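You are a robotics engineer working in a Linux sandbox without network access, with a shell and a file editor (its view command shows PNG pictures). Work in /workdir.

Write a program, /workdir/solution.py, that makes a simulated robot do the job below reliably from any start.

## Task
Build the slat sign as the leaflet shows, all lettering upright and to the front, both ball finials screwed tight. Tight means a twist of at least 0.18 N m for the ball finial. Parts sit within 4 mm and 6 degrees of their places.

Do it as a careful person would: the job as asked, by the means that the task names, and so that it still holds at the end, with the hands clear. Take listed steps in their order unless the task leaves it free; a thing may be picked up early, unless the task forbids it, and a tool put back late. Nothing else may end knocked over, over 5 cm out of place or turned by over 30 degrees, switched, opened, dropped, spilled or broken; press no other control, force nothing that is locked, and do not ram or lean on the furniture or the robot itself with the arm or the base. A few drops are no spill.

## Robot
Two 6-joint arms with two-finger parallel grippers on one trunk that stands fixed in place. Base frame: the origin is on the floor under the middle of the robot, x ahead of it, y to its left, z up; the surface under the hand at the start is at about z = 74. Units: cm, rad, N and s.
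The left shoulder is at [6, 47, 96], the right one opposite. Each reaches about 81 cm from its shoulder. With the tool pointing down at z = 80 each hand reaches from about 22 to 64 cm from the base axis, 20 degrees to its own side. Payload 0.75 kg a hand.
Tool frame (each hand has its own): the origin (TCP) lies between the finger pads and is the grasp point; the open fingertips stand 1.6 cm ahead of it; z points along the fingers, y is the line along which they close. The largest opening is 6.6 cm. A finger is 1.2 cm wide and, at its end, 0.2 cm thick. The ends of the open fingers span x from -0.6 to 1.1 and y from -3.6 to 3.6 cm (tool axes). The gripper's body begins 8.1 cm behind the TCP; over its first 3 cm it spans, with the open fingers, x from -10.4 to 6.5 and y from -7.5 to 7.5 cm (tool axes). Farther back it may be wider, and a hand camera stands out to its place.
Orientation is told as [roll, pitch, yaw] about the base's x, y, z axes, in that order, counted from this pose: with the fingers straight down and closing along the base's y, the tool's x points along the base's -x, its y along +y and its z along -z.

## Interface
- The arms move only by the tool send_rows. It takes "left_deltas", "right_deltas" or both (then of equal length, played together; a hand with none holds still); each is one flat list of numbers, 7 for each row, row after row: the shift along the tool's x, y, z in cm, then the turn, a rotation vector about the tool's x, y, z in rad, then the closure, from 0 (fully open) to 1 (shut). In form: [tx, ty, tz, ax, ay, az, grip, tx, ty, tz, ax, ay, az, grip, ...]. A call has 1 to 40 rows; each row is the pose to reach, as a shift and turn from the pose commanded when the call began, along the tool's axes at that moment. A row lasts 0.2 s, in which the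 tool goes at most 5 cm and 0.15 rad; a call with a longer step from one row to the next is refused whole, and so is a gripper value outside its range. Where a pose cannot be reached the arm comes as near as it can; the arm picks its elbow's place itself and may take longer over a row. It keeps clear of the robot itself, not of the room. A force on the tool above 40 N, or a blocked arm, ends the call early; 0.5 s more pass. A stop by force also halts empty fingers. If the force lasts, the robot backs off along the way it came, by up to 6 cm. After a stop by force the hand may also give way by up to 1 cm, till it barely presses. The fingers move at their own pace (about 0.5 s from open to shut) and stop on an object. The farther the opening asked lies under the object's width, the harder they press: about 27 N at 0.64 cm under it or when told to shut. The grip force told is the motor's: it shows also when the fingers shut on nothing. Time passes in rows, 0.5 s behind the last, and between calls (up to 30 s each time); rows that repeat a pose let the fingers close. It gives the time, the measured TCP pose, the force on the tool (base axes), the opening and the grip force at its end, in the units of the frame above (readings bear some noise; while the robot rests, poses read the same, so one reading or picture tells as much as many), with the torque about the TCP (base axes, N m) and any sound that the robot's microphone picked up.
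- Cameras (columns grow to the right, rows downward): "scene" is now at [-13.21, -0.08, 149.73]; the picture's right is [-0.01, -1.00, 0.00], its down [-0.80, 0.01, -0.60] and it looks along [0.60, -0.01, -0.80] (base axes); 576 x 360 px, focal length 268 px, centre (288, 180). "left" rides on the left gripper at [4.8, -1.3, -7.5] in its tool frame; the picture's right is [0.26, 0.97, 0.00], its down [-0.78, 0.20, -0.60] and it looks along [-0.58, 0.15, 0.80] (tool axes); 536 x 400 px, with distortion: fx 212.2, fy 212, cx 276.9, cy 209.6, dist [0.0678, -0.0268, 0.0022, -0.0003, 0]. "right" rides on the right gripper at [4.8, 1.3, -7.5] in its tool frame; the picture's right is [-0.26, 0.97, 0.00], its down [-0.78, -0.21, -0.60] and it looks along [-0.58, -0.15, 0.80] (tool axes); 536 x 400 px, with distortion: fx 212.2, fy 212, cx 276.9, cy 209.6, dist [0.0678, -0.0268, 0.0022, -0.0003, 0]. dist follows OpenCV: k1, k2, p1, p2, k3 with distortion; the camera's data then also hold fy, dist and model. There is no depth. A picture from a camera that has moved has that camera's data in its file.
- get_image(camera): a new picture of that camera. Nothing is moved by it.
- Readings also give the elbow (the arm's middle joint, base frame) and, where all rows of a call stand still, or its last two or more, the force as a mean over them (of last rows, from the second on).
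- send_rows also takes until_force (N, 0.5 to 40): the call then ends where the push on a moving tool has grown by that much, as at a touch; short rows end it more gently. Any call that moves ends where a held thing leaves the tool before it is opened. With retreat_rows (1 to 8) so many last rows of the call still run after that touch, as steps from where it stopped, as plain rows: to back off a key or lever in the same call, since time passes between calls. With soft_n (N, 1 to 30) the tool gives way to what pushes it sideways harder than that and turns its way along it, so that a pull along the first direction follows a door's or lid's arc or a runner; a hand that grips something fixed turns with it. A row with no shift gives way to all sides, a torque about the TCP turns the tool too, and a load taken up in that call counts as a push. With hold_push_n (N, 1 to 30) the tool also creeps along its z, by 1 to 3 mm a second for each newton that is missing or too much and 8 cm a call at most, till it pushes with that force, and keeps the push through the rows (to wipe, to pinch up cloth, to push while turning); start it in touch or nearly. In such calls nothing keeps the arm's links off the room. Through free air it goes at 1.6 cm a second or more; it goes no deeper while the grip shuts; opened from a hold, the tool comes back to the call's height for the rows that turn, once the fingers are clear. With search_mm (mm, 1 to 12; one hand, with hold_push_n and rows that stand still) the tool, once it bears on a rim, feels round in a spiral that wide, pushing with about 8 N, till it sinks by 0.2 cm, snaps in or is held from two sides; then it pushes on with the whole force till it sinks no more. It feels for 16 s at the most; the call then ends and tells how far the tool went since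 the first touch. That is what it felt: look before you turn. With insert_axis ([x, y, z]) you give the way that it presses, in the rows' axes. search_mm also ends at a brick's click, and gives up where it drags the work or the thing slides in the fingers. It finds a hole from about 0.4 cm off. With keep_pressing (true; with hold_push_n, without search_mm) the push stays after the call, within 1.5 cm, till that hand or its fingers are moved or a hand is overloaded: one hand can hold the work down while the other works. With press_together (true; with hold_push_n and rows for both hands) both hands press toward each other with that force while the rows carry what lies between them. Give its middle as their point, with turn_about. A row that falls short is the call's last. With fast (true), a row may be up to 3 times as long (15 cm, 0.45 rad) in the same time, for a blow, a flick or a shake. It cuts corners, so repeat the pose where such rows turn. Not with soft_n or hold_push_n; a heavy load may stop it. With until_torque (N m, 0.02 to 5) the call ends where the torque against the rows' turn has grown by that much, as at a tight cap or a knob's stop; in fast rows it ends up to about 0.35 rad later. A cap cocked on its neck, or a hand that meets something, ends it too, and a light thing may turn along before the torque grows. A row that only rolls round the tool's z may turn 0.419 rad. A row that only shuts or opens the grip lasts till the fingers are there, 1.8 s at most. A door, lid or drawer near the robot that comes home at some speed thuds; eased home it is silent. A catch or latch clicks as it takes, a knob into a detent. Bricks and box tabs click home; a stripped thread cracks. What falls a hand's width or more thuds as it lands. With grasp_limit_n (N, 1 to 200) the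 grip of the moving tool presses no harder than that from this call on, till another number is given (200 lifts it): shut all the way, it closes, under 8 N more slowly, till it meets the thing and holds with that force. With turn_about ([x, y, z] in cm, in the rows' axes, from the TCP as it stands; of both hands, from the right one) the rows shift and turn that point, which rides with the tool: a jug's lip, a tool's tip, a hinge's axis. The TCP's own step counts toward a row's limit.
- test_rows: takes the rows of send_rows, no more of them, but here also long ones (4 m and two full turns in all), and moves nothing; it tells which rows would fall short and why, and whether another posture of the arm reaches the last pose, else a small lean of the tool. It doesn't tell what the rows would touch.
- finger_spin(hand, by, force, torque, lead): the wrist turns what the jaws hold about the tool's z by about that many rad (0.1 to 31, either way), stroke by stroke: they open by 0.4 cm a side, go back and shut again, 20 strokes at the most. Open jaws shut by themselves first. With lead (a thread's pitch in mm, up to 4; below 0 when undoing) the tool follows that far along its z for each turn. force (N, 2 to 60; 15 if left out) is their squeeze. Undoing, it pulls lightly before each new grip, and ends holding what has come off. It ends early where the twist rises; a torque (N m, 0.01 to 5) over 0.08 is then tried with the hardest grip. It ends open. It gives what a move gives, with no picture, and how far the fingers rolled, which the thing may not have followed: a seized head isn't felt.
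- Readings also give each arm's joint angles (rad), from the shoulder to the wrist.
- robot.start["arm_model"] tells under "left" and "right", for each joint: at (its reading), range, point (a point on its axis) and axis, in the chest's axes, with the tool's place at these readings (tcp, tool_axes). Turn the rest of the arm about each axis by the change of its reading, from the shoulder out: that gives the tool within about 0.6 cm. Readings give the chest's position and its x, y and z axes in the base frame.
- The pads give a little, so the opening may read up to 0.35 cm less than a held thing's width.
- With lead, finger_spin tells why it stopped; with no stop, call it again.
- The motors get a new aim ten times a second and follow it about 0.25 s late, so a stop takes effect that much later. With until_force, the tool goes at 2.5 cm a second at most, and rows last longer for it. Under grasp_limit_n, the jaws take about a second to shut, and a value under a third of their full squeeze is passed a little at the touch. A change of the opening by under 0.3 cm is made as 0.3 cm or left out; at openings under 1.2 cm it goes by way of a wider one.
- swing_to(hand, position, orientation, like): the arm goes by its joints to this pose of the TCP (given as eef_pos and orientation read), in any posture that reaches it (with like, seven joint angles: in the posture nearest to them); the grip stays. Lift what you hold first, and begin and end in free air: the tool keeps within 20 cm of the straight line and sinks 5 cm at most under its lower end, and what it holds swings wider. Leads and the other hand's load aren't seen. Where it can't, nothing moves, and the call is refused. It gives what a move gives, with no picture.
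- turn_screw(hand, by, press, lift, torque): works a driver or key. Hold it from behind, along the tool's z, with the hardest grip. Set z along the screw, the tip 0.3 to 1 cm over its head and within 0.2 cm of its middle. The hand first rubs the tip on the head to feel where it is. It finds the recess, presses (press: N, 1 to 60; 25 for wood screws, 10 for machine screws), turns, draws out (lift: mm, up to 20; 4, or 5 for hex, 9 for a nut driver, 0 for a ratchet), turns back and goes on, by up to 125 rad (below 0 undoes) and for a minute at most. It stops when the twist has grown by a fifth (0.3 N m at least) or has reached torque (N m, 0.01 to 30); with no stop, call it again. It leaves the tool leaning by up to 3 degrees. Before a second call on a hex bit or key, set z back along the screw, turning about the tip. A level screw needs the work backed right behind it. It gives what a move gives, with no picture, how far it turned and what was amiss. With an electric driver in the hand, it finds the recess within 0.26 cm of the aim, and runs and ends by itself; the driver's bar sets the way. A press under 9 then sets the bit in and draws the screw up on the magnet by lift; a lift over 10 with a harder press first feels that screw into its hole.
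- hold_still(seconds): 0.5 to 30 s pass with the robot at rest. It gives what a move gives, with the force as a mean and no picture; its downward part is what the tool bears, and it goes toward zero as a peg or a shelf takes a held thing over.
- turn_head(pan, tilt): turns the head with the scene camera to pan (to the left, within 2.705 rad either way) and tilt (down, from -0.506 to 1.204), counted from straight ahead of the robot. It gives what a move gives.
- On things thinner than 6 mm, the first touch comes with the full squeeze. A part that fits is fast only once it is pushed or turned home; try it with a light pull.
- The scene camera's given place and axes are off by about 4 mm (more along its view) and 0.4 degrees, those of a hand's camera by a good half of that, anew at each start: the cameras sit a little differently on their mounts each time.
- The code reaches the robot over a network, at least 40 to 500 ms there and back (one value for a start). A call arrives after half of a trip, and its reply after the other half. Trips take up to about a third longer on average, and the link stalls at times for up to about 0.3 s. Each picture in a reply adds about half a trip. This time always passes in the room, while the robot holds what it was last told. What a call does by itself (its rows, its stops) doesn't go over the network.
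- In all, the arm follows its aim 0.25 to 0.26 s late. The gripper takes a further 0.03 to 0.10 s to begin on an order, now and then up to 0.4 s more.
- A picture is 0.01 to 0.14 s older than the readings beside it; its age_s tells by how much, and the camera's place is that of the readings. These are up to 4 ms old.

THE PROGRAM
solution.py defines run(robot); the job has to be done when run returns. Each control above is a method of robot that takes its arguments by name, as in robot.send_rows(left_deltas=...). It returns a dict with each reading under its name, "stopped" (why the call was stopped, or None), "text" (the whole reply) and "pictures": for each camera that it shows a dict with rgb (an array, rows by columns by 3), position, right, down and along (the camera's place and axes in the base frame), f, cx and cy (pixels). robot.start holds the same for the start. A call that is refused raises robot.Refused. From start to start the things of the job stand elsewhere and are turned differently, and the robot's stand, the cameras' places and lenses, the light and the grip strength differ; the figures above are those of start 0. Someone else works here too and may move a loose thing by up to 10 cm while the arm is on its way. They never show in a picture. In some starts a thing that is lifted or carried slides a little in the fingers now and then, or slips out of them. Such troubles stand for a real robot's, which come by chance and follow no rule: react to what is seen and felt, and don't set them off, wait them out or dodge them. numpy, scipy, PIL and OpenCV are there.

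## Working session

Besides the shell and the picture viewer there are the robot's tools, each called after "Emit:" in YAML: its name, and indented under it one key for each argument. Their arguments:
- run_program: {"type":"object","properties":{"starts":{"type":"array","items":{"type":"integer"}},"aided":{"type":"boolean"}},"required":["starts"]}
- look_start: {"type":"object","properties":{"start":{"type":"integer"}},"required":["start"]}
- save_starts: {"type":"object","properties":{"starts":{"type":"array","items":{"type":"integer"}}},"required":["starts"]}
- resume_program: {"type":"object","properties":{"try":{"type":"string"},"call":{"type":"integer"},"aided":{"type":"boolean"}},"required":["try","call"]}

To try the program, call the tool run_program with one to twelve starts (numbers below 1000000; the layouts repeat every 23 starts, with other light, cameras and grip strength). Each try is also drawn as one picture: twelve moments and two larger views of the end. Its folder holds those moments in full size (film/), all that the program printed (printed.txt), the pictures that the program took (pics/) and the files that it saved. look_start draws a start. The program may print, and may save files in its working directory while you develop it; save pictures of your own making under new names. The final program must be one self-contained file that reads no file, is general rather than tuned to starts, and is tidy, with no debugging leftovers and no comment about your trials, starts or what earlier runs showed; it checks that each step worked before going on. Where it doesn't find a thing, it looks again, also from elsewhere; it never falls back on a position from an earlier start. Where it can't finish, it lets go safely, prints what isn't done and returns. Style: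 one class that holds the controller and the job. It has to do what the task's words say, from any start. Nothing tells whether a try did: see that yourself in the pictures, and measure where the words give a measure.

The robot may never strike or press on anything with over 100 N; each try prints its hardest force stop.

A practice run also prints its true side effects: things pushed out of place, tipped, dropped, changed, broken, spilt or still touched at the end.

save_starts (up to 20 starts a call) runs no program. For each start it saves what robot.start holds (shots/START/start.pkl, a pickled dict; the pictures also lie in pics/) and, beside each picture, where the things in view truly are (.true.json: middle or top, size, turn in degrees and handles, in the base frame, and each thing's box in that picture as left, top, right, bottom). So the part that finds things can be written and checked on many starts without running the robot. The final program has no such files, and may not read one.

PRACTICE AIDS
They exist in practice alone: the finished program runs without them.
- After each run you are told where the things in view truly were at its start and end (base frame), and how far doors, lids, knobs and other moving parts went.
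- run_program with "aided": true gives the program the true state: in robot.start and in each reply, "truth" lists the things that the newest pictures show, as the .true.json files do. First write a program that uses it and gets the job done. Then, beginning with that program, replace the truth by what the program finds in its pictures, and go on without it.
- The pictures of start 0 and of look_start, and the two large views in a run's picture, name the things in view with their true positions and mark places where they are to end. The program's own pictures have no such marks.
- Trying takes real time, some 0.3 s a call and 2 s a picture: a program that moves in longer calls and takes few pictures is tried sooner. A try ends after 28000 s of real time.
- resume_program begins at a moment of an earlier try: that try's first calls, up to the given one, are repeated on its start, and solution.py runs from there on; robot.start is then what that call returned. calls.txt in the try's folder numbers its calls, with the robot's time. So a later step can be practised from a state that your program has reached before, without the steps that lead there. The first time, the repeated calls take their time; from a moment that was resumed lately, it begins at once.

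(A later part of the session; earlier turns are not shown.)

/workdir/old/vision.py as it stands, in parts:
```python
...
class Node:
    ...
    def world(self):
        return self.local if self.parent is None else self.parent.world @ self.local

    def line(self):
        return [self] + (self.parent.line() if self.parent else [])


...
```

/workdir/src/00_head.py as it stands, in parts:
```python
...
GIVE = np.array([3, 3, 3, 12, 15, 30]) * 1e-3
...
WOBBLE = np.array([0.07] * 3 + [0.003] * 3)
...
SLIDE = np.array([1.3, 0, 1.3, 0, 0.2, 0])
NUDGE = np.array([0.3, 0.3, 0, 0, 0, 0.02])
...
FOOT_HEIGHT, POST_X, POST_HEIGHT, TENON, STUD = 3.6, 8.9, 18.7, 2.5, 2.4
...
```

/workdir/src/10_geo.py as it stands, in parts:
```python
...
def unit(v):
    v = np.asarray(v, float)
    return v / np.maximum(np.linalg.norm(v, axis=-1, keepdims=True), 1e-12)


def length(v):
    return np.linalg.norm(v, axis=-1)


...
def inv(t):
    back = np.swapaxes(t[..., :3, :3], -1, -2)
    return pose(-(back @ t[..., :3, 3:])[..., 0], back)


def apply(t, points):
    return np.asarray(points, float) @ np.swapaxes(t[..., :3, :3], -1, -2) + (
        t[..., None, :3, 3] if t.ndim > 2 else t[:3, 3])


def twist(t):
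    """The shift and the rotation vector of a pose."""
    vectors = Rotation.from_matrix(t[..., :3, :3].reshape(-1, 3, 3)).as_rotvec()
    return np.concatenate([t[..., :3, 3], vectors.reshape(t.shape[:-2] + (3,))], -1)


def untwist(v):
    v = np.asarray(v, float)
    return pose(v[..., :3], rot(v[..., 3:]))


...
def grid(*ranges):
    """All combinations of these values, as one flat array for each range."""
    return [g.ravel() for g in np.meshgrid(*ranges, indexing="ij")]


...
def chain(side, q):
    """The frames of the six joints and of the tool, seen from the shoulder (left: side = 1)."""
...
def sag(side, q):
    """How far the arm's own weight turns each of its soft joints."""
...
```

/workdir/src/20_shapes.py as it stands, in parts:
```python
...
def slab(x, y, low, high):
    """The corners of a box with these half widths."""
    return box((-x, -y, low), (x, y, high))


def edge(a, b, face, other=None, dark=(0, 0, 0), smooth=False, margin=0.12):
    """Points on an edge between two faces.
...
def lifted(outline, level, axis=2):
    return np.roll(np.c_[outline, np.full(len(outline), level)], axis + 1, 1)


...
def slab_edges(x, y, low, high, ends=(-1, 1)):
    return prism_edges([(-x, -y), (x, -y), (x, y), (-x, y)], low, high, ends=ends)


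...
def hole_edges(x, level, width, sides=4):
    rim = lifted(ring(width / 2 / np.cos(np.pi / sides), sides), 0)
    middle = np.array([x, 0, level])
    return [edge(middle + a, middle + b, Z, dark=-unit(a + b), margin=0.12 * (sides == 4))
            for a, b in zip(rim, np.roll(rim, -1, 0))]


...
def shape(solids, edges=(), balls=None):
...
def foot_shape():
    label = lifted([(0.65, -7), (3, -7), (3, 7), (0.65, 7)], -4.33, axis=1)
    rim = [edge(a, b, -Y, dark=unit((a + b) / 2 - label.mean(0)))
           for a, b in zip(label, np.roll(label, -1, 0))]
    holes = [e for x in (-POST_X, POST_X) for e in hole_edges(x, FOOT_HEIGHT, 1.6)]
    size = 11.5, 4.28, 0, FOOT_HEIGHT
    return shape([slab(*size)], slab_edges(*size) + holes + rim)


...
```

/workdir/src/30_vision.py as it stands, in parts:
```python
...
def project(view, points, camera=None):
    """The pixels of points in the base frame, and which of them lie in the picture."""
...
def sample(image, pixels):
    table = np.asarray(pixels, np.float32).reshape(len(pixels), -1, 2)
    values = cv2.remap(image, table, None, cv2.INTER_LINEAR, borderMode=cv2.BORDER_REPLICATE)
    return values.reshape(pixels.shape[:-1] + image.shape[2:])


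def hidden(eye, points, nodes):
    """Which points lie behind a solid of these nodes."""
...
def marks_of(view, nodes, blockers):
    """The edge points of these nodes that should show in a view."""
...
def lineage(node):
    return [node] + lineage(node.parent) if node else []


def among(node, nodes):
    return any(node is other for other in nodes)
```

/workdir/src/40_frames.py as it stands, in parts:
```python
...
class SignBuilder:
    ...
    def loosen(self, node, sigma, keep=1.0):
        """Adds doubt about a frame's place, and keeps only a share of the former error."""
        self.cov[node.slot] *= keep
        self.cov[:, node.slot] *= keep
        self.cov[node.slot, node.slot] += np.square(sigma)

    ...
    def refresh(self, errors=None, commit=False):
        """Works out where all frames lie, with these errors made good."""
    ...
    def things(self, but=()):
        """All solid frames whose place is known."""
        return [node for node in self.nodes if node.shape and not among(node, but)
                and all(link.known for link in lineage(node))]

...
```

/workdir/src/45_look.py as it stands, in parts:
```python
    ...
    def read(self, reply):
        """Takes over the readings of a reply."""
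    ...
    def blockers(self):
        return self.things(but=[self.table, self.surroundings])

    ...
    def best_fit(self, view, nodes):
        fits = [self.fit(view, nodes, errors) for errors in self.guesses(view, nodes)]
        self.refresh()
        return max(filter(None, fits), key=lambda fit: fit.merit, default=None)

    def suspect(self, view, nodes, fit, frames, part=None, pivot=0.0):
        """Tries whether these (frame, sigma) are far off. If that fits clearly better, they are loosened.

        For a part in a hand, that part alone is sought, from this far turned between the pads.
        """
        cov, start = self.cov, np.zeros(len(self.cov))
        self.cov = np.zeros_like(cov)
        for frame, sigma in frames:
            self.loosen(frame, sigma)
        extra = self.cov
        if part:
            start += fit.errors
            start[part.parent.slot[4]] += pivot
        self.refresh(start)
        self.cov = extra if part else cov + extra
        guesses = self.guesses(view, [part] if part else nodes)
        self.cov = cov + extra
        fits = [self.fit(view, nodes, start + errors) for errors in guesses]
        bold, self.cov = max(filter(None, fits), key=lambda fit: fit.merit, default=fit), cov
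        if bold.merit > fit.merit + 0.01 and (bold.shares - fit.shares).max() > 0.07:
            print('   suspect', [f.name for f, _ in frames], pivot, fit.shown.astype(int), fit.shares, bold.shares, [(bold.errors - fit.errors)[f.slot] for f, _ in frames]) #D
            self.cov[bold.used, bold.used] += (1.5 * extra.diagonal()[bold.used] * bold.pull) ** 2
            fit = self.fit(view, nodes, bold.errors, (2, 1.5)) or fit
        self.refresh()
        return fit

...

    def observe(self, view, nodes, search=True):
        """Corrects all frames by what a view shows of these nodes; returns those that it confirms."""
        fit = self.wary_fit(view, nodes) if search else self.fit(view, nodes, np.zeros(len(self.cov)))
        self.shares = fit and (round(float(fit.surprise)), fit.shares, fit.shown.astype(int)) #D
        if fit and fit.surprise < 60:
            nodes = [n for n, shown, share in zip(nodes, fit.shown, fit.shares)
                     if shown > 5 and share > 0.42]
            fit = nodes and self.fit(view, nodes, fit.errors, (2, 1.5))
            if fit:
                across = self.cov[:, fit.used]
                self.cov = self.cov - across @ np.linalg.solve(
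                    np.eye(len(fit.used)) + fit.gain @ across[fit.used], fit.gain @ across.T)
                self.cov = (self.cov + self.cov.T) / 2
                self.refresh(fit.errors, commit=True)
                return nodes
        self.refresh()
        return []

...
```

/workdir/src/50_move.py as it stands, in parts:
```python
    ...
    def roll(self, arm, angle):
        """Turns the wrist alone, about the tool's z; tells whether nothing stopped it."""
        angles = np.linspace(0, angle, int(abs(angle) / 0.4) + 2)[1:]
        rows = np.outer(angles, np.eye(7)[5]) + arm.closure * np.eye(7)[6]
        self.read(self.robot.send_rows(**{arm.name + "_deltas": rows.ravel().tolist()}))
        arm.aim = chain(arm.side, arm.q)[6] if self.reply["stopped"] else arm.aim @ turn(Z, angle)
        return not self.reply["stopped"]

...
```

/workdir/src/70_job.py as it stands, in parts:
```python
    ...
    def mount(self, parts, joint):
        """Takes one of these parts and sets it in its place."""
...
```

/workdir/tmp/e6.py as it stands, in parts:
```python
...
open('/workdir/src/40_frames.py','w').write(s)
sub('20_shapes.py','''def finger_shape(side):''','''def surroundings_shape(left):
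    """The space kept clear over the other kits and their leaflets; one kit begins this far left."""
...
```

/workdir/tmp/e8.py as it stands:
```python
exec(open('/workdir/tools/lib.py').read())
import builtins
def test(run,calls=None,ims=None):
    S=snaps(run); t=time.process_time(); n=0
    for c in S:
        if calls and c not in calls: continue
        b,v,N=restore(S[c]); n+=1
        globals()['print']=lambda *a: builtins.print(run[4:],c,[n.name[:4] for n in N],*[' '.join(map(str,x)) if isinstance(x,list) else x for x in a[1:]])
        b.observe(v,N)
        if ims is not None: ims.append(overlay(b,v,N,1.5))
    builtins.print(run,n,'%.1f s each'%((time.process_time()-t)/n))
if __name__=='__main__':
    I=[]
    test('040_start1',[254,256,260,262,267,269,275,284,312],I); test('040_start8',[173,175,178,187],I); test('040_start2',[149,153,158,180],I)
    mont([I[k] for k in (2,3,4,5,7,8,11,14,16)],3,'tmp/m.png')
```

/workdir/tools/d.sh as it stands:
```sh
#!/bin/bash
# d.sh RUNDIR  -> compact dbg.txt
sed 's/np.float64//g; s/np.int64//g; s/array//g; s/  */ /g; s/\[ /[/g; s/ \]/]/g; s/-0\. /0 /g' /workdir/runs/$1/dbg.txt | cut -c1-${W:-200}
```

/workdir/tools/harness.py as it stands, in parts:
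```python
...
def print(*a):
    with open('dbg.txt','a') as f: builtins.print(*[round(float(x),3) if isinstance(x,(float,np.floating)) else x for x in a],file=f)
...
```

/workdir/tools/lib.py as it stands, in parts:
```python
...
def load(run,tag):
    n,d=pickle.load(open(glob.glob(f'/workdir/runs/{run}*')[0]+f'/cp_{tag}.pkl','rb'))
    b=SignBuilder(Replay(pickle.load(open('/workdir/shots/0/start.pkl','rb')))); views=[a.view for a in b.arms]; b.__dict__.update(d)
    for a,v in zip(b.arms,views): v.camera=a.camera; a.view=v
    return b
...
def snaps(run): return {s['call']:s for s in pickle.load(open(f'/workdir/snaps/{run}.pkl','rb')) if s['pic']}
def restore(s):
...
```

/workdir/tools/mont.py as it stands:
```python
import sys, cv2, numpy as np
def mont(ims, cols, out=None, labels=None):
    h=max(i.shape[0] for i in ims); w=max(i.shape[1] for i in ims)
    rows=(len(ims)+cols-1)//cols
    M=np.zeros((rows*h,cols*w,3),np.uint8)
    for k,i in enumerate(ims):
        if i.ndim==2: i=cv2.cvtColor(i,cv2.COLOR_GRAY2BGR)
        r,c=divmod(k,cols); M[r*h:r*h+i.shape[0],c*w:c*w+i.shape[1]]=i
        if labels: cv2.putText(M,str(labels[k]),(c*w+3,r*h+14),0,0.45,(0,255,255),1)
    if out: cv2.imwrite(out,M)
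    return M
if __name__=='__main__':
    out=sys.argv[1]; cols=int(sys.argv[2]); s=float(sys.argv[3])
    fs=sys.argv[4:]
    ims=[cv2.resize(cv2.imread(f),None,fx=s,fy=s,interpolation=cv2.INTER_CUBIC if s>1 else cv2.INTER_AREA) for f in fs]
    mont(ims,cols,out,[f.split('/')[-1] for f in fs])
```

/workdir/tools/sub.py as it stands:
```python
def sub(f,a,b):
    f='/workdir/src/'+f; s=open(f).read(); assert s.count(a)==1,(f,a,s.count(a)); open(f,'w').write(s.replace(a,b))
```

View /workdir/tmp/m.png

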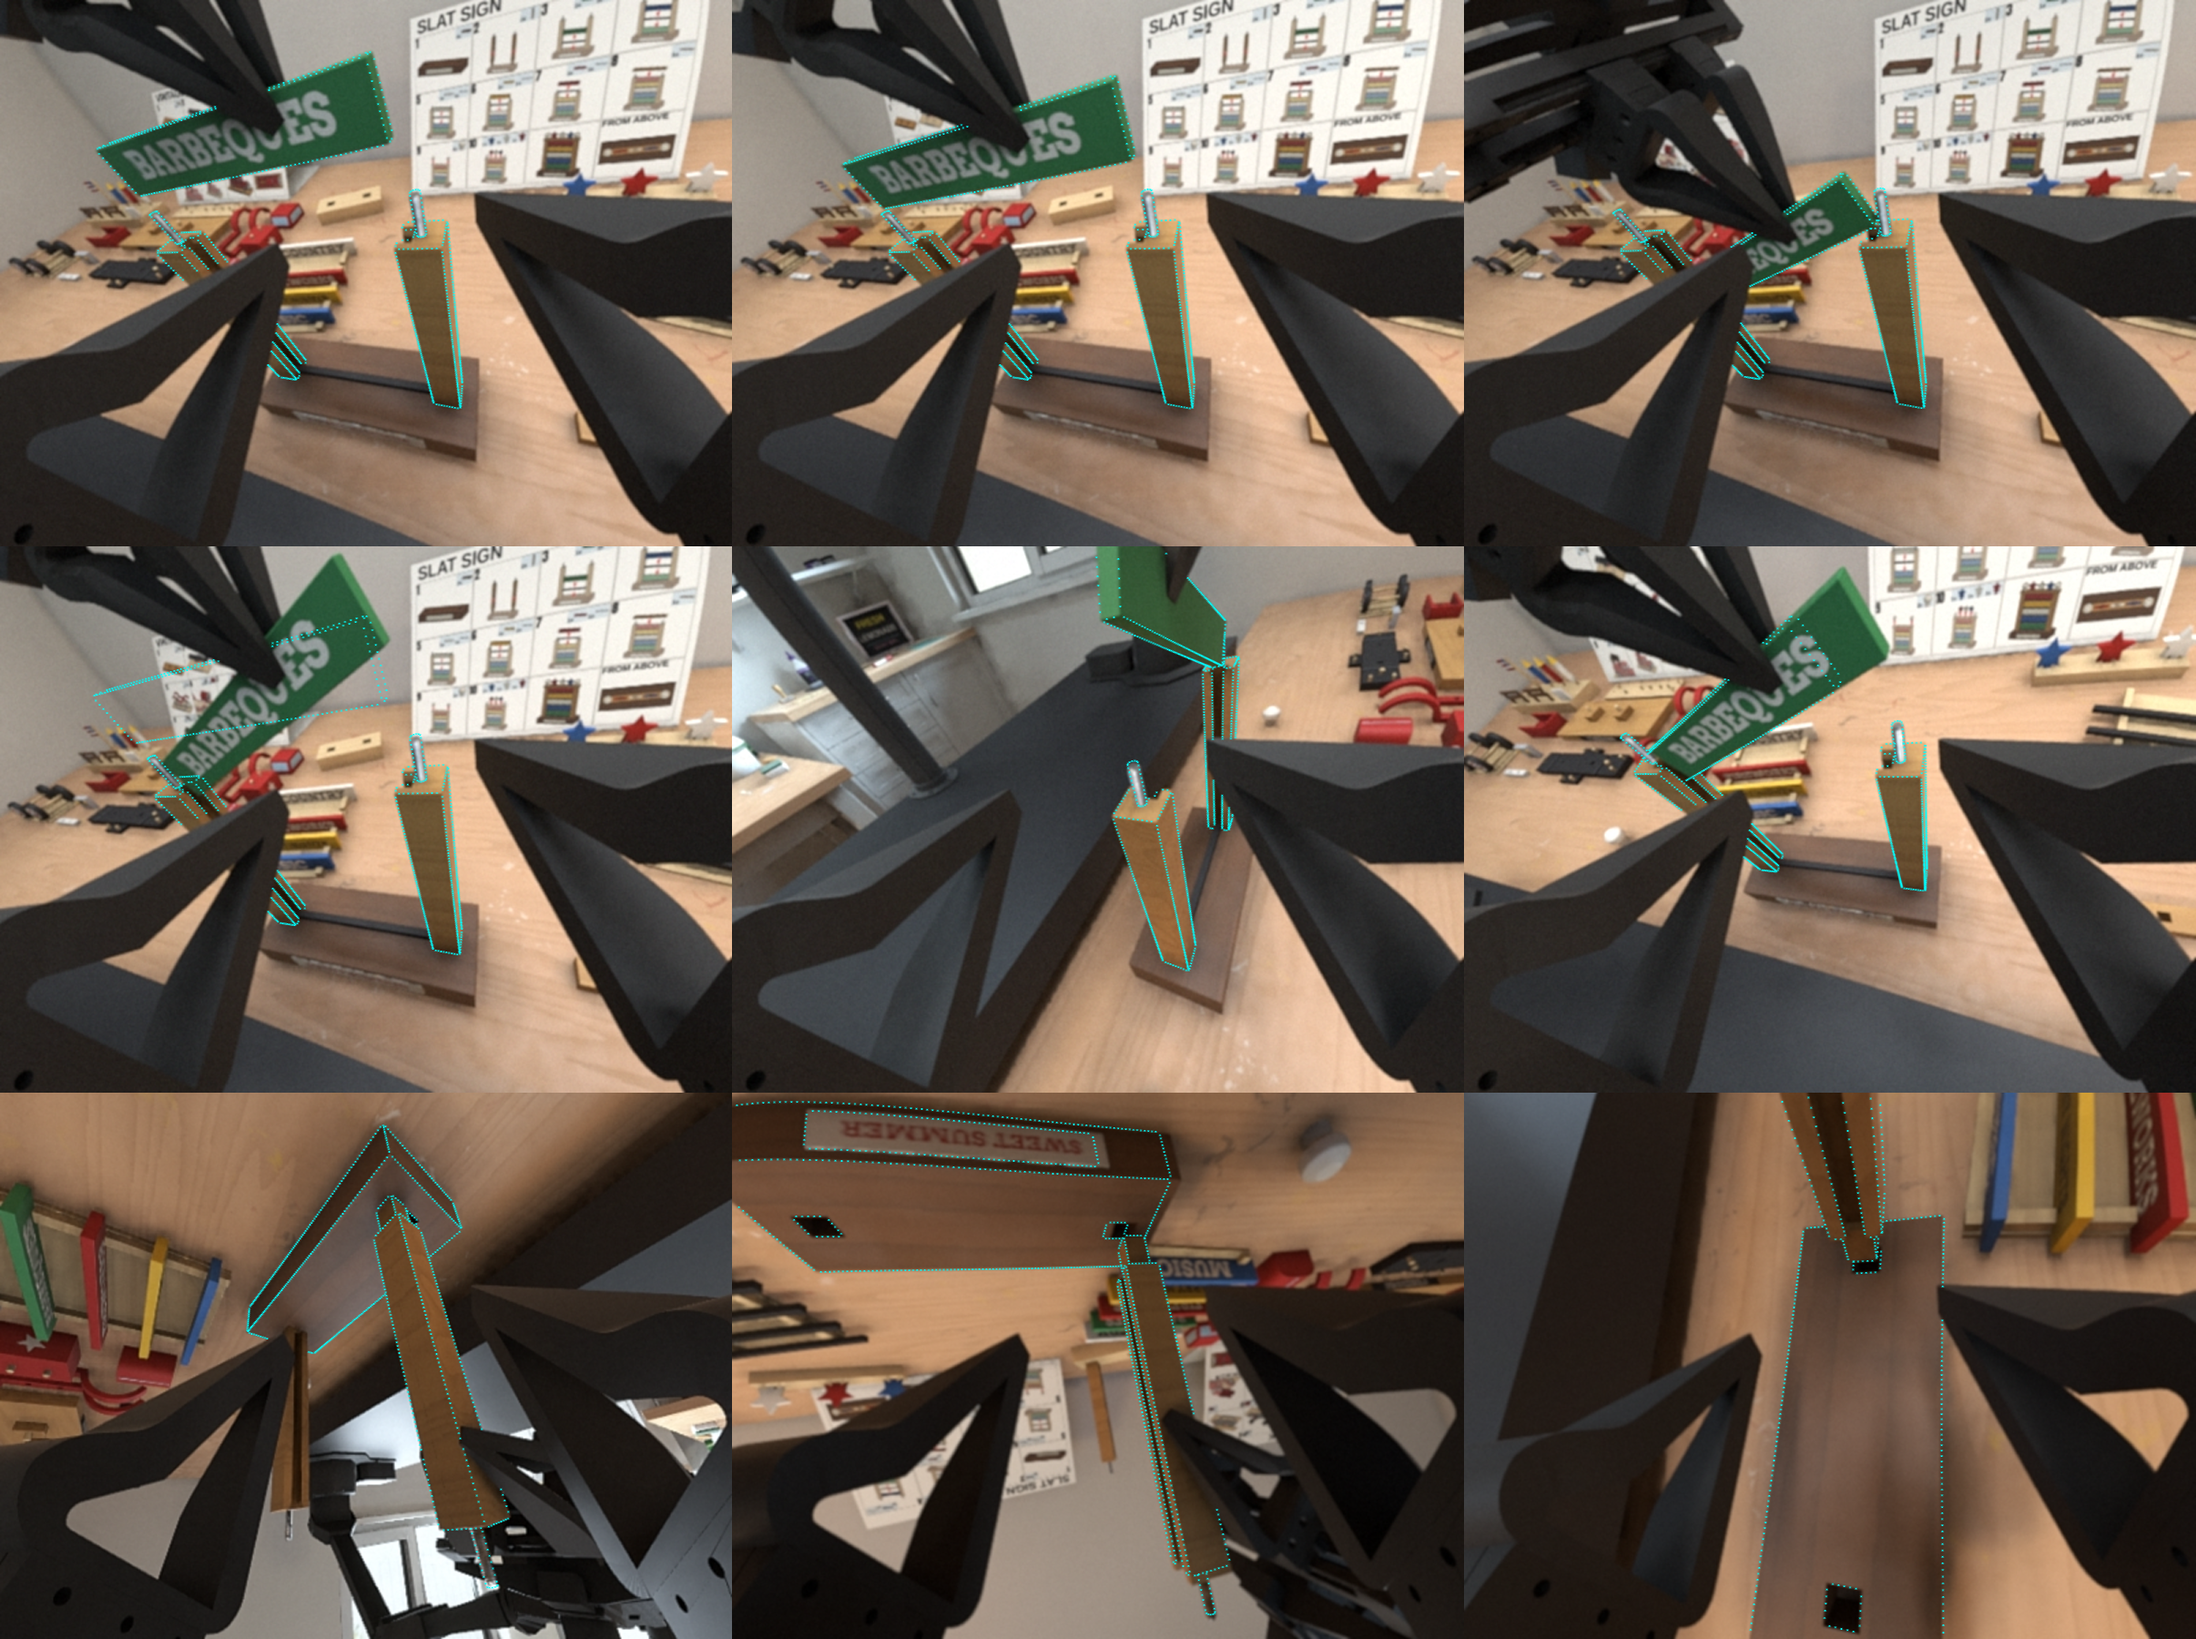

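```bash
cd /workdir && cat > tmp/e9.py <<'E'
exec(open('/workdir/tools/lib.py').read())
holes = [e for x in (-POST_X, POST_X) for e in hole_edges(x, FOOT_HEIGHT, 1.6)]
size = 11.5, 4.28, 0, FOOT_HEIGHT
plain=shape([slab(*size)], slab_edges(*size) + holes); I=[]
for run in ['040_start2','040_start1','040_start6','040_start5','040_start8']:
    S=snaps(run); k=0
    for c in S:
        b,v,N=restore(S[c]); b.foot.shape=plain
        if not b.foot.known or v.camera is b.scene: continue
        P=apply(b.foot.world,np.stack(grid([-8,8],-4.3,[0,3.6]),1)); px,ok=project(v,P); e=apply(inv(b.foot.world),v.camera.world[:3,3])
        if not ok.all() or unit(e-[0,-4.3,1.8])[1]>-.4 or length(e)>32 or hidden(v.camera.world[:3,3],P+0,b.things(but=[b.foot,b.table,b.surroundings])).any(): continue
        for a in b.arms: b.loosen(a.hand,3*WOBBLE)
        f=b.best_fit(v,[b.foot]); b.refresh(f.errors)
        xs,zs=np.arange(-9,9,.025),np.arange(4,-.4,-.025)
        G=np.stack(np.meshgrid(xs,[-4.33],zs,indexing='ij'),-1)[:,0].transpose(1,0,2)
        im=sample(v.rgb,project(v,apply(b.foot.world,G.reshape(-1,3)))[0].reshape(*G.shape[:2],2))[:,:,::-1].clip(0,255).astype(np.uint8).copy()
        for x in(-7,7): cv2.line(im,(int((x+9)*40),0),(int((x+9)*40),200),(0,255,0))
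        for z in(.65,3): cv2.line(im,(0,int((4-z)*40)),(800,int((4-z)*40)),(0,255,0))
        cv2.putText(im,f'{run} {c} {f.shares[0]:.2f}',(0,12),0,.45,(0,255,255)); I.append(im); k+=1
        if k>1: break
mont(I,2,'tmp/m.png')
E
python tmp/e9.py
```

```text
(no output)
```

View /workdir/tmp/m.png

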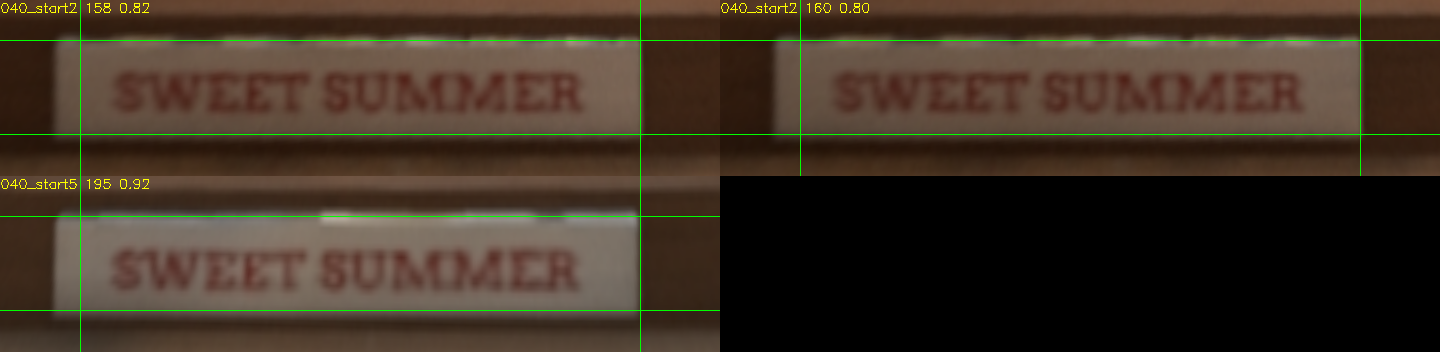

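```bash
cd /workdir && python - <<'E'
exec(open('tools/sub.py').read())
sub('20_shapes.py','''    label = lifted([(0.65, -7), (3, -7), (3, 7), (0.65, 7)], -4.33, axis=1)
    rim = [edge(a, b, -Y, dark=unit((a + b) / 2 - label.mean(0)))
           for a, b in zip(label, np.roll(label, -1, 0))]
''','''    label = [edge((-6.8, -4.33, z), (6.8, -4.33, z), -Y, dark=(z - 2) * Z) for z in (0.57, 3.05)]
''')
sub('20_shapes.py',"slab_edges(*size) + holes + rim)","slab_edges(*size) + holes + label)")
s=open('src/45_look.py').read()
a=s.index('    def suspect('); b=s.index('    def observe(')
s=s[:a]+'''    def suspect(self, view, nodes, fit, frames, part=None):
        """Tries whether these (frame, sigma) are far off. If that fits clearly better, they are loosened.

        A part in a hand is sought by itself, and if it fits poorly, also turned between the pads.
        """
        cov, self.cov = self.cov, np.zeros_like(self.cov)
        for frame, sigma in frames:
            self.loosen(frame, sigma)
        extra, starts, fits = self.cov, [0 * fit.errors], [fit]
        if part:
            pivots = [0, -0.25, 0.25, -0.5, 0.5] if fit.shares[index(part, nodes)] < 0.55 else [0]
            starts = fit.errors + np.outer(pivots, np.eye(len(cov))[part.parent.slot[4]])
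        for start in starts:
            self.refresh(start)
            self.cov = extra if part else cov + extra
            guesses = self.guesses(view, [part] if part else nodes)
            self.cov = cov + extra
            fits += filter(None, (self.fit(view, nodes, start + errors) for errors in guesses))
        bold, self.cov = max(fits, key=lambda fit: fit.merit), cov
        if bold.merit > fit.merit + 0.01 and (bold.shares > np.maximum(fit.shares + 0.07, 0.55)).any():
            print('   suspect', [f.name for f, _ in frames], fit.shown.astype(int), fit.shares, bold.shares, [(bold.errors - fit.errors)[f.slot] for f, _ in frames]) #D
            self.cov[bold.used, bold.used] += (1.5 * extra.diagonal()[bold.used] * bold.pull) ** 2
            fit = self.fit(view, nodes, bold.errors, (2, 1.5)) or fit
        self.refresh()
        return fit

    def wary_fit(self, view, nodes):
        """The best fit, also if a part has slid in a hand, a thing was nudged or an arm has strayed."""
        fit = self.best_fit(view, nodes)
        for arm in self.arms:
            if fit and among(arm.held, nodes) and fit.shares[index(arm.held, nodes)] < 0.85:
                fit = self.suspect(view, nodes, fit, [(arm.grasp, SLIDE)], arm.held)
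        if fit and (fit.shares[fit.shown > 20] < 0.75).any():
            roots = [node for node in self.parts + self.racks if node.parent is None
                     and any(among(node, lineage(other)) for other in nodes)]
            fit = self.suspect(view, nodes, fit, [(arm.hand, 4 * WOBBLE) for arm in self.arms]
                               + [(root, NUDGE) for root in roots])
        return fit

'''+s[b:]
open('src/45_look.py','w').write(s)
sub('30_vision.py','''    return any(node is other for other in nodes)
''','''    return any(node is other for other in nodes)


def index(node, nodes):
    return [node is other for other in nodes].index(True)
''')
E
python tmp/e8.py | cut -c1-170 > tmp/o0.txt & python - <<'E' | cut -c1-200
exec(open('/workdir/tmp/e8.py').read().split("if __name__")[0])
test('040_start6')
E
wait; cat tmp/o0.txt
```

```text
start6 225 ['post', 'foot'] hand hand foot [359 344] [0.87 0.72] [0.84 0.9 ] [-0.13 -0.   -0.23 -0.    0.01 -0.  ] [-0.    0.    0.01 -0.    0.   -0.  ] [-0. -0.  0. -0. -0. -0.]
start6 246 ['spac', 'post', 'post'] hand hand foot [139  45 123] [0.75 0.72 0.78] [0.84 0.74 0.78] [ 0.1  -0.04 -0.    0.   -0.   -0.  ] [ 0.08 -0.22  0.22  0.01 -0.   -0.  ] [ 0.02 -0.12  0.   -0.   
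start6 321 ['spac', 'post', 'post'] hand hand foot [104  84 190] [0.75 0.77 0.88] [0.83 0.8  0.88] [-0.11  0.08  0.04  0.   -0.   -0.  ] [-0.02 -0.15  0.17  0.01  0.    0.  ] [ 0.07 -0.1   0.   -0.   
start6 452 ['whit', 'post', 'post'] hand hand foot [136  68  93] [0.89 0.65 0.61] [0.89 0.73 0.66] [ 0.02  0.01  0.09 -0.   -0.    0.  ] [-0.05  0.    0.11  0.   -0.01  0.  ] [ 0.02 -0.12 -0.    0.   
start6 480 ['spac', 'post', 'post'] hand hand foot [110 108 182] [0.65 0.8  0.88] [0.88 0.8  0.88] [-0.08  0.03 -0.1  -0.   -0.    0.  ] [-0.17  0.2   0.25 -0.   -0.    0.  ] [-0.09 -0.11  0.   -0.   
start6 484 ['spac', 'post', 'post'] hand hand foot [112 108 176] [0.71 0.81 0.89] [0.84 0.81 0.88] [-0.05  0.   -0.09  0.   -0.   -0.  ] [-0.15  0.12  0.31 -0.   -0.    0.  ] [-0.08 -0.06 -0.   -0.   
start6 599 ['red ', 'post', 'post'] hand hand foot [199 113  71] [0.78 0.73 0.73] [0.86 0.73 0.73] [ 0.01  0.03  0.02 -0.01 -0.   -0.  ] [-0.03 -0.   -0.03 -0.   -0.    0.  ] [ 0.02 -0.02  0.   -0.   
start6 609 ['red ', 'post', 'post'] hand hand foot [130  78  66] [0.9  0.64 0.74] [0.9  0.72 0.75] [ 0.01  0.03  0.13 -0.    0.    0.  ] [-0.07  0.01  0.09  0.   -0.01  0.  ] [ 0.01 -0.09 -0.   -0.   
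start6 916 ['fini', 'post', 'cros'] grasp [ 38  89 109] [0.22 0.84 0.78] [0.65 0.84 0.77] [-0.36  0.   -0.15  0.   -0.03  0.  ]
start6 916 ['fini', 'post', 'cros'] hand hand foot [ 44  91 110] [0.61 0.84 0.77] [0.71 0.85 0.79] [ 0.05  0.05 -0.04 -0.   -0.   -0.  ] [-0.03 -0.12  0.02  0.   -0.    0.  ] [ 0.02 -0.06 -0.   -0.   
start6 925 ['fini', 'post', 'cros'] grasp [ 35  86 100] [0.49 0.83 0.71] [0.7  0.83 0.71] [-0.3   0.01 -0.16  0.01 -0.05 -0.  ]
start6 929 ['fini', 'post', 'cros'] grasp [ 37  91 102] [0.24 0.84 0.71] [0.7  0.84 0.72] [-0.26 -0.   -0.11  0.   -0.06  0.  ]
start6 931 ['fini', 'post', 'cros'] hand hand foot [35 86 96] [0.75 0.89 0.59] [0.75 0.89 0.72] [-0.03  0.01  0.03 -0.   -0.    0.  ] [-0.03 -0.    0.02 -0.   -0.    0.  ] [ 0.02 -0.    0.   -0.    0.
start6 1189 ['red ', 'cros'] hand hand foot [ 44 261] [0.71 0.79] [0.81 0.78] [-0.02  0.08 -0.1   0.   -0.    0.  ] [ 0.1   0.2   0.06 -0.   -0.   -0.  ] [ 0.06 -0.1  -0.   -0.    0.   -0.  ]
start6 1236 ['whit', 'cros'] hand hand foot [ 60 211] [0.77 0.73] [0.79 0.8 ] [ 0.07  0.01 -0.1   0.   -0.01 -0.  ] [ 0.05  0.04 -0.08 -0.    0.    0.  ] [ 0.16 -0.01 -0.   -0.    0.   -0.  ]
start6 1241 ['whit', 'cros'] hand hand foot [ 62 203] [0.7  0.67] [0.71 0.75] [ 0.09 -0.03 -0.09  0.   -0.01  0.  ] [ 0.06 -0.   -0.04 -0.    0.    0.  ] [ 0.14  0.06 -0.   -0.   -0.   -0.  ]
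040_start6 183 1.0 s each
start1 260 ['gree', 'post', 'post'] grasp [116 137 138] [0.71 0.7  0.77] [0.82 0.7  0.77] [-0.24  0.01  0.1  -0.    0.   -0.  ]
start1 262 ['gree', 'post', 'post'] hand hand foot [139 137 141] [0.68 0.69 0.78] [0.77 0.7  0.78] [-0.13  0.02  0.13 -0.01  0.   -0.  ] [-0.03 -0.11  0.02 -0.    0.    0
start1 267 ['gree', 'post', 'post'] grasp [112  95 139] [0.28 0.7  0.77] [0.74 0.68 0.76] [-0.31  0.04 -0.19 -0.   -0.43 -0.  ]
start1 269 ['gree', 'post', 'post'] grasp [127 138 141] [0.23 0.63 0.77] [0.82 0.69 0.77] [-0.31 -0.01 -0.07 -0.01 -0.36 -0.  ]
start1 275 ['gree', 'post', 'post'] grasp [128 137 142] [0.24 0.61 0.76] [0.88 0.7  0.76] [-0.29  0.    0.04  0.01 -0.34 -0.  ]
start1 284 ['gree', 'post', 'post'] grasp [ 55 159 174] [0.11 0.74 0.71] [0.76 0.8  0.71] [-0.62 -0.1   0.15  0.   -0.38  0.01]
start1 312 ['gree', 'post', 'post'] grasp [185 169  93] [0.28 0.69 0.7 ] [0.79 0.74 0.7 ] [ 0.01 -0.04 -0.18 -0.06 -0.34 -0.  ]
040_start1 9 5.7 s each
start8 173 ['post'] grasp [83] [0.46] [0.77] [ 2.55 -0.02  1.26  0.    0.01 -0.  ]
start8 175 ['post', 'foot'] grasp [84  0] [0.45 0.  ] [0.76 0.  ] [ 2.59 -0.    1.27 -0.    0.   -0.  ]
start8 178 ['post', 'foot'] grasp [260 224] [0.6  0.84] [0.8  0.85] [ 2.25  0.01  1.07  0.01 -0.01 -0.01]
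start8 187 ['post', 'foot'] grasp [255 233] [0.27 0.81] [0.83 0.85] [ 2.02 -0.    1.1   0.   -0.07 -0.  ]
040_start8 4 2.3 s each
start2 153 ['post', 'foot'] hand hand foot [389 436] [0.75 0.58] [0.76 0.82] [-0.05 -0.08 -0.21  0.    0.   -0.  ] [-0.21  0.09 -0.23 -0.01  0.02  0.  ] [ 0.34  0.03  0. 
start2 158 ['post', 'foot'] hand hand foot [385 426] [0.7  0.56] [0.72 0.84] [-0.08 -0.13 -0.14  0.    0.    0.  ] [-0.29  0.08 -0.23 -0.    0.01  0.  ] [ 0.12  0.12  0. 
start2 180 ['post', 'foot'] hand hand foot [104 167] [0.79 0.66] [0.79 0.81] [ 0.02  0.04  0.28 -0.   -0.01 -0.  ] [-0.24 -0.07  0.05  0.   -0.01  0.  ] [-0.3  -0.09 -0. 
040_start2 4 2.9 s each
```

```bash
cd /workdir && (python tools/replay.py 040_start13 2000 haul > tmp/o0.txt 2>&1 &  python tools/replay.py 040_start15 2000 haul > tmp/o1.txt 2>&1; wait); cat tmp/o0.txt tmp/o1.txt
cat > tmp/k1.py <<'E'
exec(open('/workdir/tools/lib.py').read())
# free camera pose against the foot for each distinct posture
for run in sys.argv[1:]:
    S=snaps(run); out=[]; last={}
    for c in S:
        b,v,N=restore(S[c]); arm=b.left if v.camera is b.left.camera else b.right
        if v.camera is b.scene or not b.foot.known or abs(b.foot.world[0,3]-30)>4 or len(b.built)>13: continue
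        if arm.name in last and length(arm.q-last[arm.name])<.1: continue
        b.cov=b.cov*0; b.loosen(arm.hand,[.3]*3+[.012]*3)
        m=marks_of(v,[b.foot],b.blockers())
        if m.totals.sum()<70: continue
        f=b.best_fit(v,[b.foot])
        if not f or f.shares[0]<.72: continue
        b.refresh(f.errors); last[arm.name]=arm.q
        out.append(dict(call=c,side=arm.side,q=arm.q,hand=inv(b.foot.world)@arm.hand.world,info=f.gain,share=f.shares[0],mount=arm.mount.rest,held=arm.held is not None,foot=b.foot.world,off=arm.offsets,base=arm.base.world))
    pickle.dump(out,open(f'tmp/poses_{run}.pkl','wb')); print(run,[sum(o['side']==s for o in out) for s in(1,-1)])
E
python tmp/k1.py 040_start6 040_start5 040_start1 & python tmp/k1.py 040_start13 040_start15; wait
```

```text
040_start13 180 skips 0
040_start15 190 skips 0
040_start13 [17, 11]
040_start15 [11, 15]
040_start6 [20, 10]
040_start5 [5, 9]
040_start1 [2, 3]
```

```bash
cd /workdir && cat > tmp/k2.py <<'E'
exec(open('/workdir/tools/lib.py').read())
from scipy.optimize import least_squares
def tq(side,q): return sag(side,q)/GIVE
def solve(P,mode,show=False):
    side=P[0]['side']; Q=np.array([p['q'] for p in P]); H=np.array([p['hand'] for p in P]); T=tq(side,Q)
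    Ws=[np.linalg.cholesky(np.linalg.inv(np.linalg.inv(p['info']+1e-3*np.eye(6))+np.diag([.03]*3+[.0012]*3)**2)).T for p in P]
    B=inv(P[0]['foot'])@P[0]['base']; o0=P[0]['off']
    sig=np.r_[[.6]*3,[.01]*3,[.05]*6,[.2]*3,[.005]*3,np.array([0,.004,.006,.015,.015,.05])*('g' in mode)+1e-9,np.array([0,.01,.01,.01,.01,.01])*('b' in mode)+1e-9,np.full(6,.01)*('s' in mode)+1e-9]
    def err(x):
        x=x*sig; q=Q+o0+x[6:12]+x[18:24]*T+x[24:30]*np.tanh(T/[1,.3,.2,.1,.1,.02])+x[30:36]*(Q-Q.mean(0))
        return twist(inv(H)@B@untwist(x[:6])@chain(side,q)[:,6]@untwist(x[12:18]))
    f=lambda x:np.r_[np.concatenate([W@e for W,e in zip(Ws,err(x))]),x]
    r=least_squares(f,np.zeros(len(sig)),loss='soft_l1',f_scale=2); x=r.x*sig
    J=r.jac; ev=2*r.cost+np.linalg.slogdet(J.T@J)[1]
    return ev,x,err(r.x)
for run in ['040_start6','040_start13','040_start15']:
    A=pickle.load(open(f'tmp/poses_{run}.pkl','rb'))
    for side in(1,-1):
        P=[p for p in A if p['side']==side]
        R={m:solve(P,m) for m in('','g','b','s','gb')}
        print(run,side,len(P),{m:round(R[m][0]) for m in R},'rms',np.sqrt((R[''][2]**2).mean(0))*np.repeat([10,57],3),np.sqrt((R['gb'][2]**2).mean(0))*np.repeat([10,57],3))
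        print('    g',R['g'][1][18:24]*1e3,' b',R['b'][1][24:30]*1e3,' s',R['s'][1][30:]*1e3)
E
python tmp/k2.py
```

```text
040_start6 1 20 {'': 246, 'g': 255, 'b': 258, 's': 235, 'gb': 264} rms [1.16 1.3  2.21 0.29 0.39 0.16] [1.23 1.14 2.06 0.27 0.36 0.12]
    g [ 0.   -1.11 -0.84  0.65 -0.49 -2.6 ]  b [ 0.   -0.85  0.51  0.91 -0.28 -0.9 ]  s [ 3.6   2.69  7.54  0.12 -1.49  0.44]
040_start6 -1 10 {'': 99, 'g': 109, 'b': 106, 's': 110, 'gb': 113} rms [0.85 1.09 0.73 0.19 0.22 0.22] [1.05 1.06 0.7  0.2  0.28 0.28]
    g [-0.    0.7   0.06 -1.42  1.37  8.67]  b [-0.   -0.48  0.2   0.92  2.02  3.21]  s [-5.45 -0.66  1.35  0.79 -3.03  5.2 ]
040_start13 1 17 {'': 237, 'g': 236, 'b': 242, 's': 223, 'gb': 233} rms [1.49 1.57 1.92 0.28 0.55 0.34] [1.23 1.2  1.71 0.28 0.45 0.25]
    g [ 0.   -1.32 -3.47  3.05  5.68 42.13]  b [ 0.   -0.93  0.57 -1.82 -2.44  1.56]  s [3.14 4.26 9.43 0.73 3.19 0.03]
040_start13 -1 11 {'': 116, 'g': 121, 'b': 123, 's': 127, 'gb': 128} rms [0.85 1.01 1.55 0.2  0.14 0.24] [0.8  0.97 1.46 0.2  0.15 0.16]
    g [-0.   -0.46 -3.37  1.06  1.3  12.48]  b [ 0.   -0.28  0.1  -0.68 -1.91  1.02]  s [-0.07  2.73  7.35 -0.77 -0.46  1.34]
040_start15 1 11 {'': 214, 'g': 217, 'b': 220, 's': 213, 'gb': 224} rms [1.03 2.58 2.74 0.34 0.39 0.33] [1.19 2.26 2.47 0.31 0.47 0.34]
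    g [ 0.    0.48 -2.25 -7.64 -9.93  9.04]  b [ 0.   -0.63  0.69 -0.4  -2.6   0.91]  s [-1.53  6.48 10.38  0.35  2.41  0.41]
040_start15 -1 15 {'': 130, 'g': 137, 'b': 138, 's': 142, 'gb': 144} rms [0.49 1.45 1.04 0.37 0.17 0.27] [0.55 1.3  1.07 0.32 0.2  0.22]
    g [ 0.    0.45 -1.49 -8.13 -1.87 -4.1 ]  b [-0.   -0.41  0.57 -3.15 -0.68 -0.62]  s [-2.57  2.23  1.99  1.54 -1.81 -0.78]
```

```bash
cd /workdir && cat > tools/att.sh <<'E'
#!/bin/bash
# att.sh RUN: attempts per part, twists, notable events
for d in /workdir/runs/$1*; do r=$(basename $d); echo "$r: $(W=400 /workdir/tools/d.sh $r | awk '/^plan/{if(n)printf "%s%d ",p,n; p=($2=="post"||$2=="spacer"||$2=="finial")?substr($2,1,2):substr($2,1,1) substr($3,1,2); n=0} /^in /{n++} /stroke/{if($2>0.1)t=t sprintf(" %.2f",$2)} /NOT SEEN/{ns++} /STOPPED/{st++} /suspect/{su++} /out of reach/{oor++} /^take/{g=$NF} END{printf "%s%d | twist%s | grip %s unseen %d stops %d oor %d suspect %d",p,n,t,g,ns,st,oor,su}') $(grep -h -E '^(Runtime|[A-Za-z]*Error|Not done)' $d/dbg.txt | tail -1 | cut -c1-90)"; done
E
chmod +x tools/att.sh; tools/att.sh 040; tools/att.sh 038; grep -h "twist\|N m" runs/040_start6/printed.txt | head; tools/d.sh 040_start6 | awk '/checkpoint 13 /{p=1} p' | grep -v "vantage\|regrip\|stroke" | head -64
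```

```text
040_start1: po1 po1 sp1 gsl10 | twist | grip 20.2 unseen 0 stops 0 oor 0 suspect 0 RuntimeError: the green slat does not go in
040_start11: 0 | twist | grip 23.1 unseen 2 stops 1 oor 0 suspect 0 RuntimeError: a part slipped out
040_start12: po1 po1 sp1 gsl1 sp1 bsl1 sp1 wsl0 | twist | grip 28.8 unseen 6 stops 0 oor 0 suspect 0 RuntimeError: the white slat could not be taken
040_start13: po1 po1 sp1 gsl1 sp1 bsl1 sp1 wsl1 sp1 ysl1 sp1 rsl2 cra1 fi2 fi1 rst1 wst1 bst4 | twist 0.28 0.31 | grip 33.6 unseen 1 stops 0 oor 0 suspect 0 
040_start14: 0 | twist | grip 32.6 unseen 0 stops 0 oor 0 suspect 0 RuntimeError: there is no way to set the finial down
040_start15: po1 po1 sp1 gsl1 sp1 bsl1 sp2 wsl1 sp1 ysl2 sp1 rsl1 cra1 fi3 fi1 rst3 wst1 bst2 | twist 0.28 0.29 | grip 25.4 unseen 2 stops 0 oor 0 suspect 0 
040_start2: po10 | twist | grip 25.6 unseen 0 stops 0 oor 0 suspect 0 RuntimeError: the post does not go in
040_start5: po1 po1 sp1 gsl1 sp1 bsl1 sp1 wsl0 | twist | grip 33.8 unseen 5 stops 0 oor 0 suspect 0 RuntimeError: the white slat could not be taken
040_start6: po1 po1 sp1 gsl1 sp1 bsl1 sp1 wsl1 sp1 ysl1 sp1 rsl1 cra1 fi3 fi1 rst3 wst2 bst1 | twist 0.30 0.12 0.29 | grip 33.4 unseen 0 stops 0 oor 0 suspect 0 
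040_start7: 0 | twist | grip 23.4 unseen 0 stops 0 oor 0 suspect 0 RuntimeError: the foot did not get to the site
040_start8: po1 po1 sp10 | twist | grip 33.3 unseen 0 stops 0 oor 8 suspect 0 RuntimeError: the spacer does not go in
040_start9: po1 po3 sp1 gsl1 sp1 bsl1 sp1 | twist | grip 32.8 unseen 0 stops 0 oor 0 suspect 0 RuntimeError: no hand can take the white slat to its place
038_start1: 0 | twist | grip 19.8 unseen 0 stops 0 oor 0 suspect 0 RuntimeError: no hand can take the post to its place
038_start2: 0 | twist | grip 26.3 unseen 0 stops 0 oor 0 suspect 0 RuntimeError: no hand can take the post to its place
038_start3: po1 po1 sp1 gsl1 sp1 bsl1 sp1 wsl1 sp1 ysl1 sp1 rsl1 cra1 fi1 fi4 rst1 wst1 bst1 | twist 0.28 0.12 0.27 | grip 29.2 unseen 0 stops 0 oor 0 suspect 0 
038_start4: po1 po1 sp1 gsl1 sp1 bsl1 sp1 wsl1 sp1 ysl1 sp3 rsl1 cra1 fi1 fi3 rst6 wst1 bst2 | twist 0.30 0.15 0.32 | grip 33.1 unseen 0 stops 0 oor 0 suspect 0 
== checkpoint 13 call 651 cpu 81
plan finial left 18 [-0.1 -0.23 0.8 1.75 -2.61 -0.] 0.0 0.519
# 656 near finial 11 (0, ([0.71]), ([26]))
# 658 near finial 4.5 (0, ([0.94]), ([28]))
take finial left short [0.06 0.01 0.08] width 2.63 33.3
# 665 held 2.63 [0.26 0 1.52 -0.01 0.01 0.] (1, ([0.69]), ([40]))
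# 668 seen 3 [[-0.18, -0.13, 1.87]] [0.53 0.44 0.85] (2, ([0.83, 0.72, 0.64]), ([40, 23, 53]))
# 673 seen 3 [[-0.27, -0.22, 1.48]] [0.32 0.55 0.4] (5, ([0.71, 0.8 , 0.87]), ([54, 58, 165]))
# 682 seen 3 [[-0.07, -0.04, 0.54]] [0.3 0.63 0.38] (1, ([0.66, 0.84, 0.85]), ([55, 54, 161]))
# 684 seen 3 [[-0.04, -0.03, 0.58]] [0.29 0.65 0.37] (0, ([0.63, 0.84, 0.86]), ([54, 55, 162]))
 path [-0.18 0.33 -0.48] [1.2, -4.0, 10.9]
# 686 seen 3 [[0.22, 0.06, 0.23]] [0.37 1. 0.48] (4, ([0.66, 0.81, 0.84]), ([56, 54, 161]))
in 0 [0.07]
# 688 seen 3 [[0.25, 0.04, 1.03]] [0.33 0.92 0.43] (3, ([0.61, 0.78, 0.87]), ([56, 64, 166]))
# 694 seen 3 [[-0.03, -0.01, 0.56]] [0.3 0.85 0.41] (0, ([0.62, 0.86, 0.87]), ([56, 56, 165]))
 path [-0.19 0.34 -0.54] [1.1, -3.2, 8.7]
# 696 seen 3 [[0.25, 0.11, 0.24]] [0.38 1.06 0.47] (6, ([0.66, 0.73, 0.84]), ([58, 56, 163]))
in 1 [0.06]
# 700 seen 3 [[0.31, 0.38, 1.24]] [0.63 0.5 0.37] (3, ([0.68, 0.79, 0.87]), ([38, 93, 268]))
# 707 seen 3 [[-0.0, 0.03, 0.55]] [0.75 0.45 0.39] (0, ([0.76, 0.84, 0.88]), ([38, 86, 268]))
 path [0.02 0.01 -0.17] [3.2, -4.3, 6.3]
# 709 seen 3 [[0.02, 0.04, -0.06]] [1. 0.54 0.58] (1, ([0.77, 0.88, 0.88]), ([37, 81, 262]))
in 2 [0.36]
down [-2.3, 4.8, -3.2] [[-0.01, 0.01, -0.05]]
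# 714 seen 3 [[-0.02, -0.03, -0.06]] [0.28 0.38 0.56] (3, ([0.73, 0.88, 0.76]), ([54, 81, 223]))
after [-0.02 -0.03 -0.06 -0.06 0.07 0.]
== checkpoint on13 call 714 cpu 89
take post right short [-0.06 0.05 0.08] width 2.33 32.9
== checkpoint 14 call 896 cpu 91
plan finial right 0 [-0.25 0. 0.8 0. 3.14 0.] 0.0 0.125
# 901 near finial 11 (0, ([0.92]), ([25]))
# 903 near finial 4.5 (0, ([0.87]), ([30]))
take finial right short [0.12 0.01 0.] width 2.64 33.1
# 910 held 2.64 [0.19 0.01 1.47 0.01 0.01 -0.] (1, ([0.66]), ([40]))
# 912 seen 3 [[0.01, -0.27, 1.65]] [0.6 0.41 0.69] (2, ([0.73, 0.85, 0.7]), ([40, 15, 76]))
# 916 seen 2 [[-0.08, 0.07, 1.39]] [0.62 0.51 0.7] (1, ([0.23, 0.85, 0.79]), ([38, 89, 109]))
# 925 seen 3 [[0.1, -0.15, 0.52]] [0.59 0.58 0.42] (9, ([0.52, 0.85, 0.72]), ([35, 86, 100]))
# 929 seen 2 [[0.01, 0.01, 0.64]] [0.64 0.62 0.45] (0, ([0.26, 0.86, 0.73]), ([37, 91, 102]))
 path [0.05 0.05 -0.22] [1.9, 4.9, 4.5]
# 931 seen 3 [[0.06, 0.06, -0.03]] [0.72 0.67 0.61] (3, ([0.79, 0.91, 0.6]), ([35, 86, 96]))
in 0 [0.33]
down [-3.8, -4.7, -5.4] [[0.01, 0.09, 0.01]]
# 936 seen 3 [[-0.04, 0.01, -0.15]] [0.38 0.3 0.55] (3, ([0.63, 0.82, 0.76]), ([57, 87, 146]))
after [-0.04 0.01 -0.15 0.12 -0.1 0.]
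== checkpoint on14 call 936 cpu 95
take post left short [-0.02 0.09 -0.12] width 2.34 33.0
== checkpoint 15 call 1139 cpu 98
plan red star right 50 [0. 0. 1.3 0 -2.97 -0.] 0.0 2.74
# 1144 near red star 11 (5, ([0.92, 0.85, 0.96]), ([5, 11, 8]))
# 1146 near red star 4.5 (0, ([0.94, 0.86, 0.92]), ([4, 12, 13]))
take red star right short [-0.09 0.1 0.1] width 0.72 32.5
# 1157 held 0.72 [0.05 0. 1.55 0. 0.02 -0.] (2, ([0.87]), ([21]))
# 1159 seen 2 [[-0.67, 0.03, 2.62]] [0.94 0.46 1.56] (1, ([0.87, 0.66]), ([21, 11]))
# 1161 seen 0 [[-0.43, 0.05, 2.59]] [0.95 0.5 1.56] None
# 1170 seen 0 [[0.02, -0.0, 1.37]] [1.07 0.7 1.56] None
 path [-0.07 -0.05 -0.78] [3.5, 7.1, 8.8]
# 1172 seen 0 [[-0.05, 0.08, 1.03]] [1.9 0.92 2.16] None
in 0 [0.07]
# 1174 seen 0 [[-0.08, 0.12, 2.12]] [1.92 0.98 2.17] None
# 1183 seen 0 [[0.01, -0.04, 1.27]] [1.94 1.01 2.17] None
 path [-0.02 0. -0.8] [2.9, 8.0, 7.6]
# 1185 seen 0 [[0.01, 0.03, 1.05]] [2.48 1.16 2.63] None
in 1 [0.05]
# 1189 seen 2 [[-0.28, 0.24, 2.15]] [0.35 0.92 0.54] (4, ([0.74, 0.79]), ([44, 261]))
```

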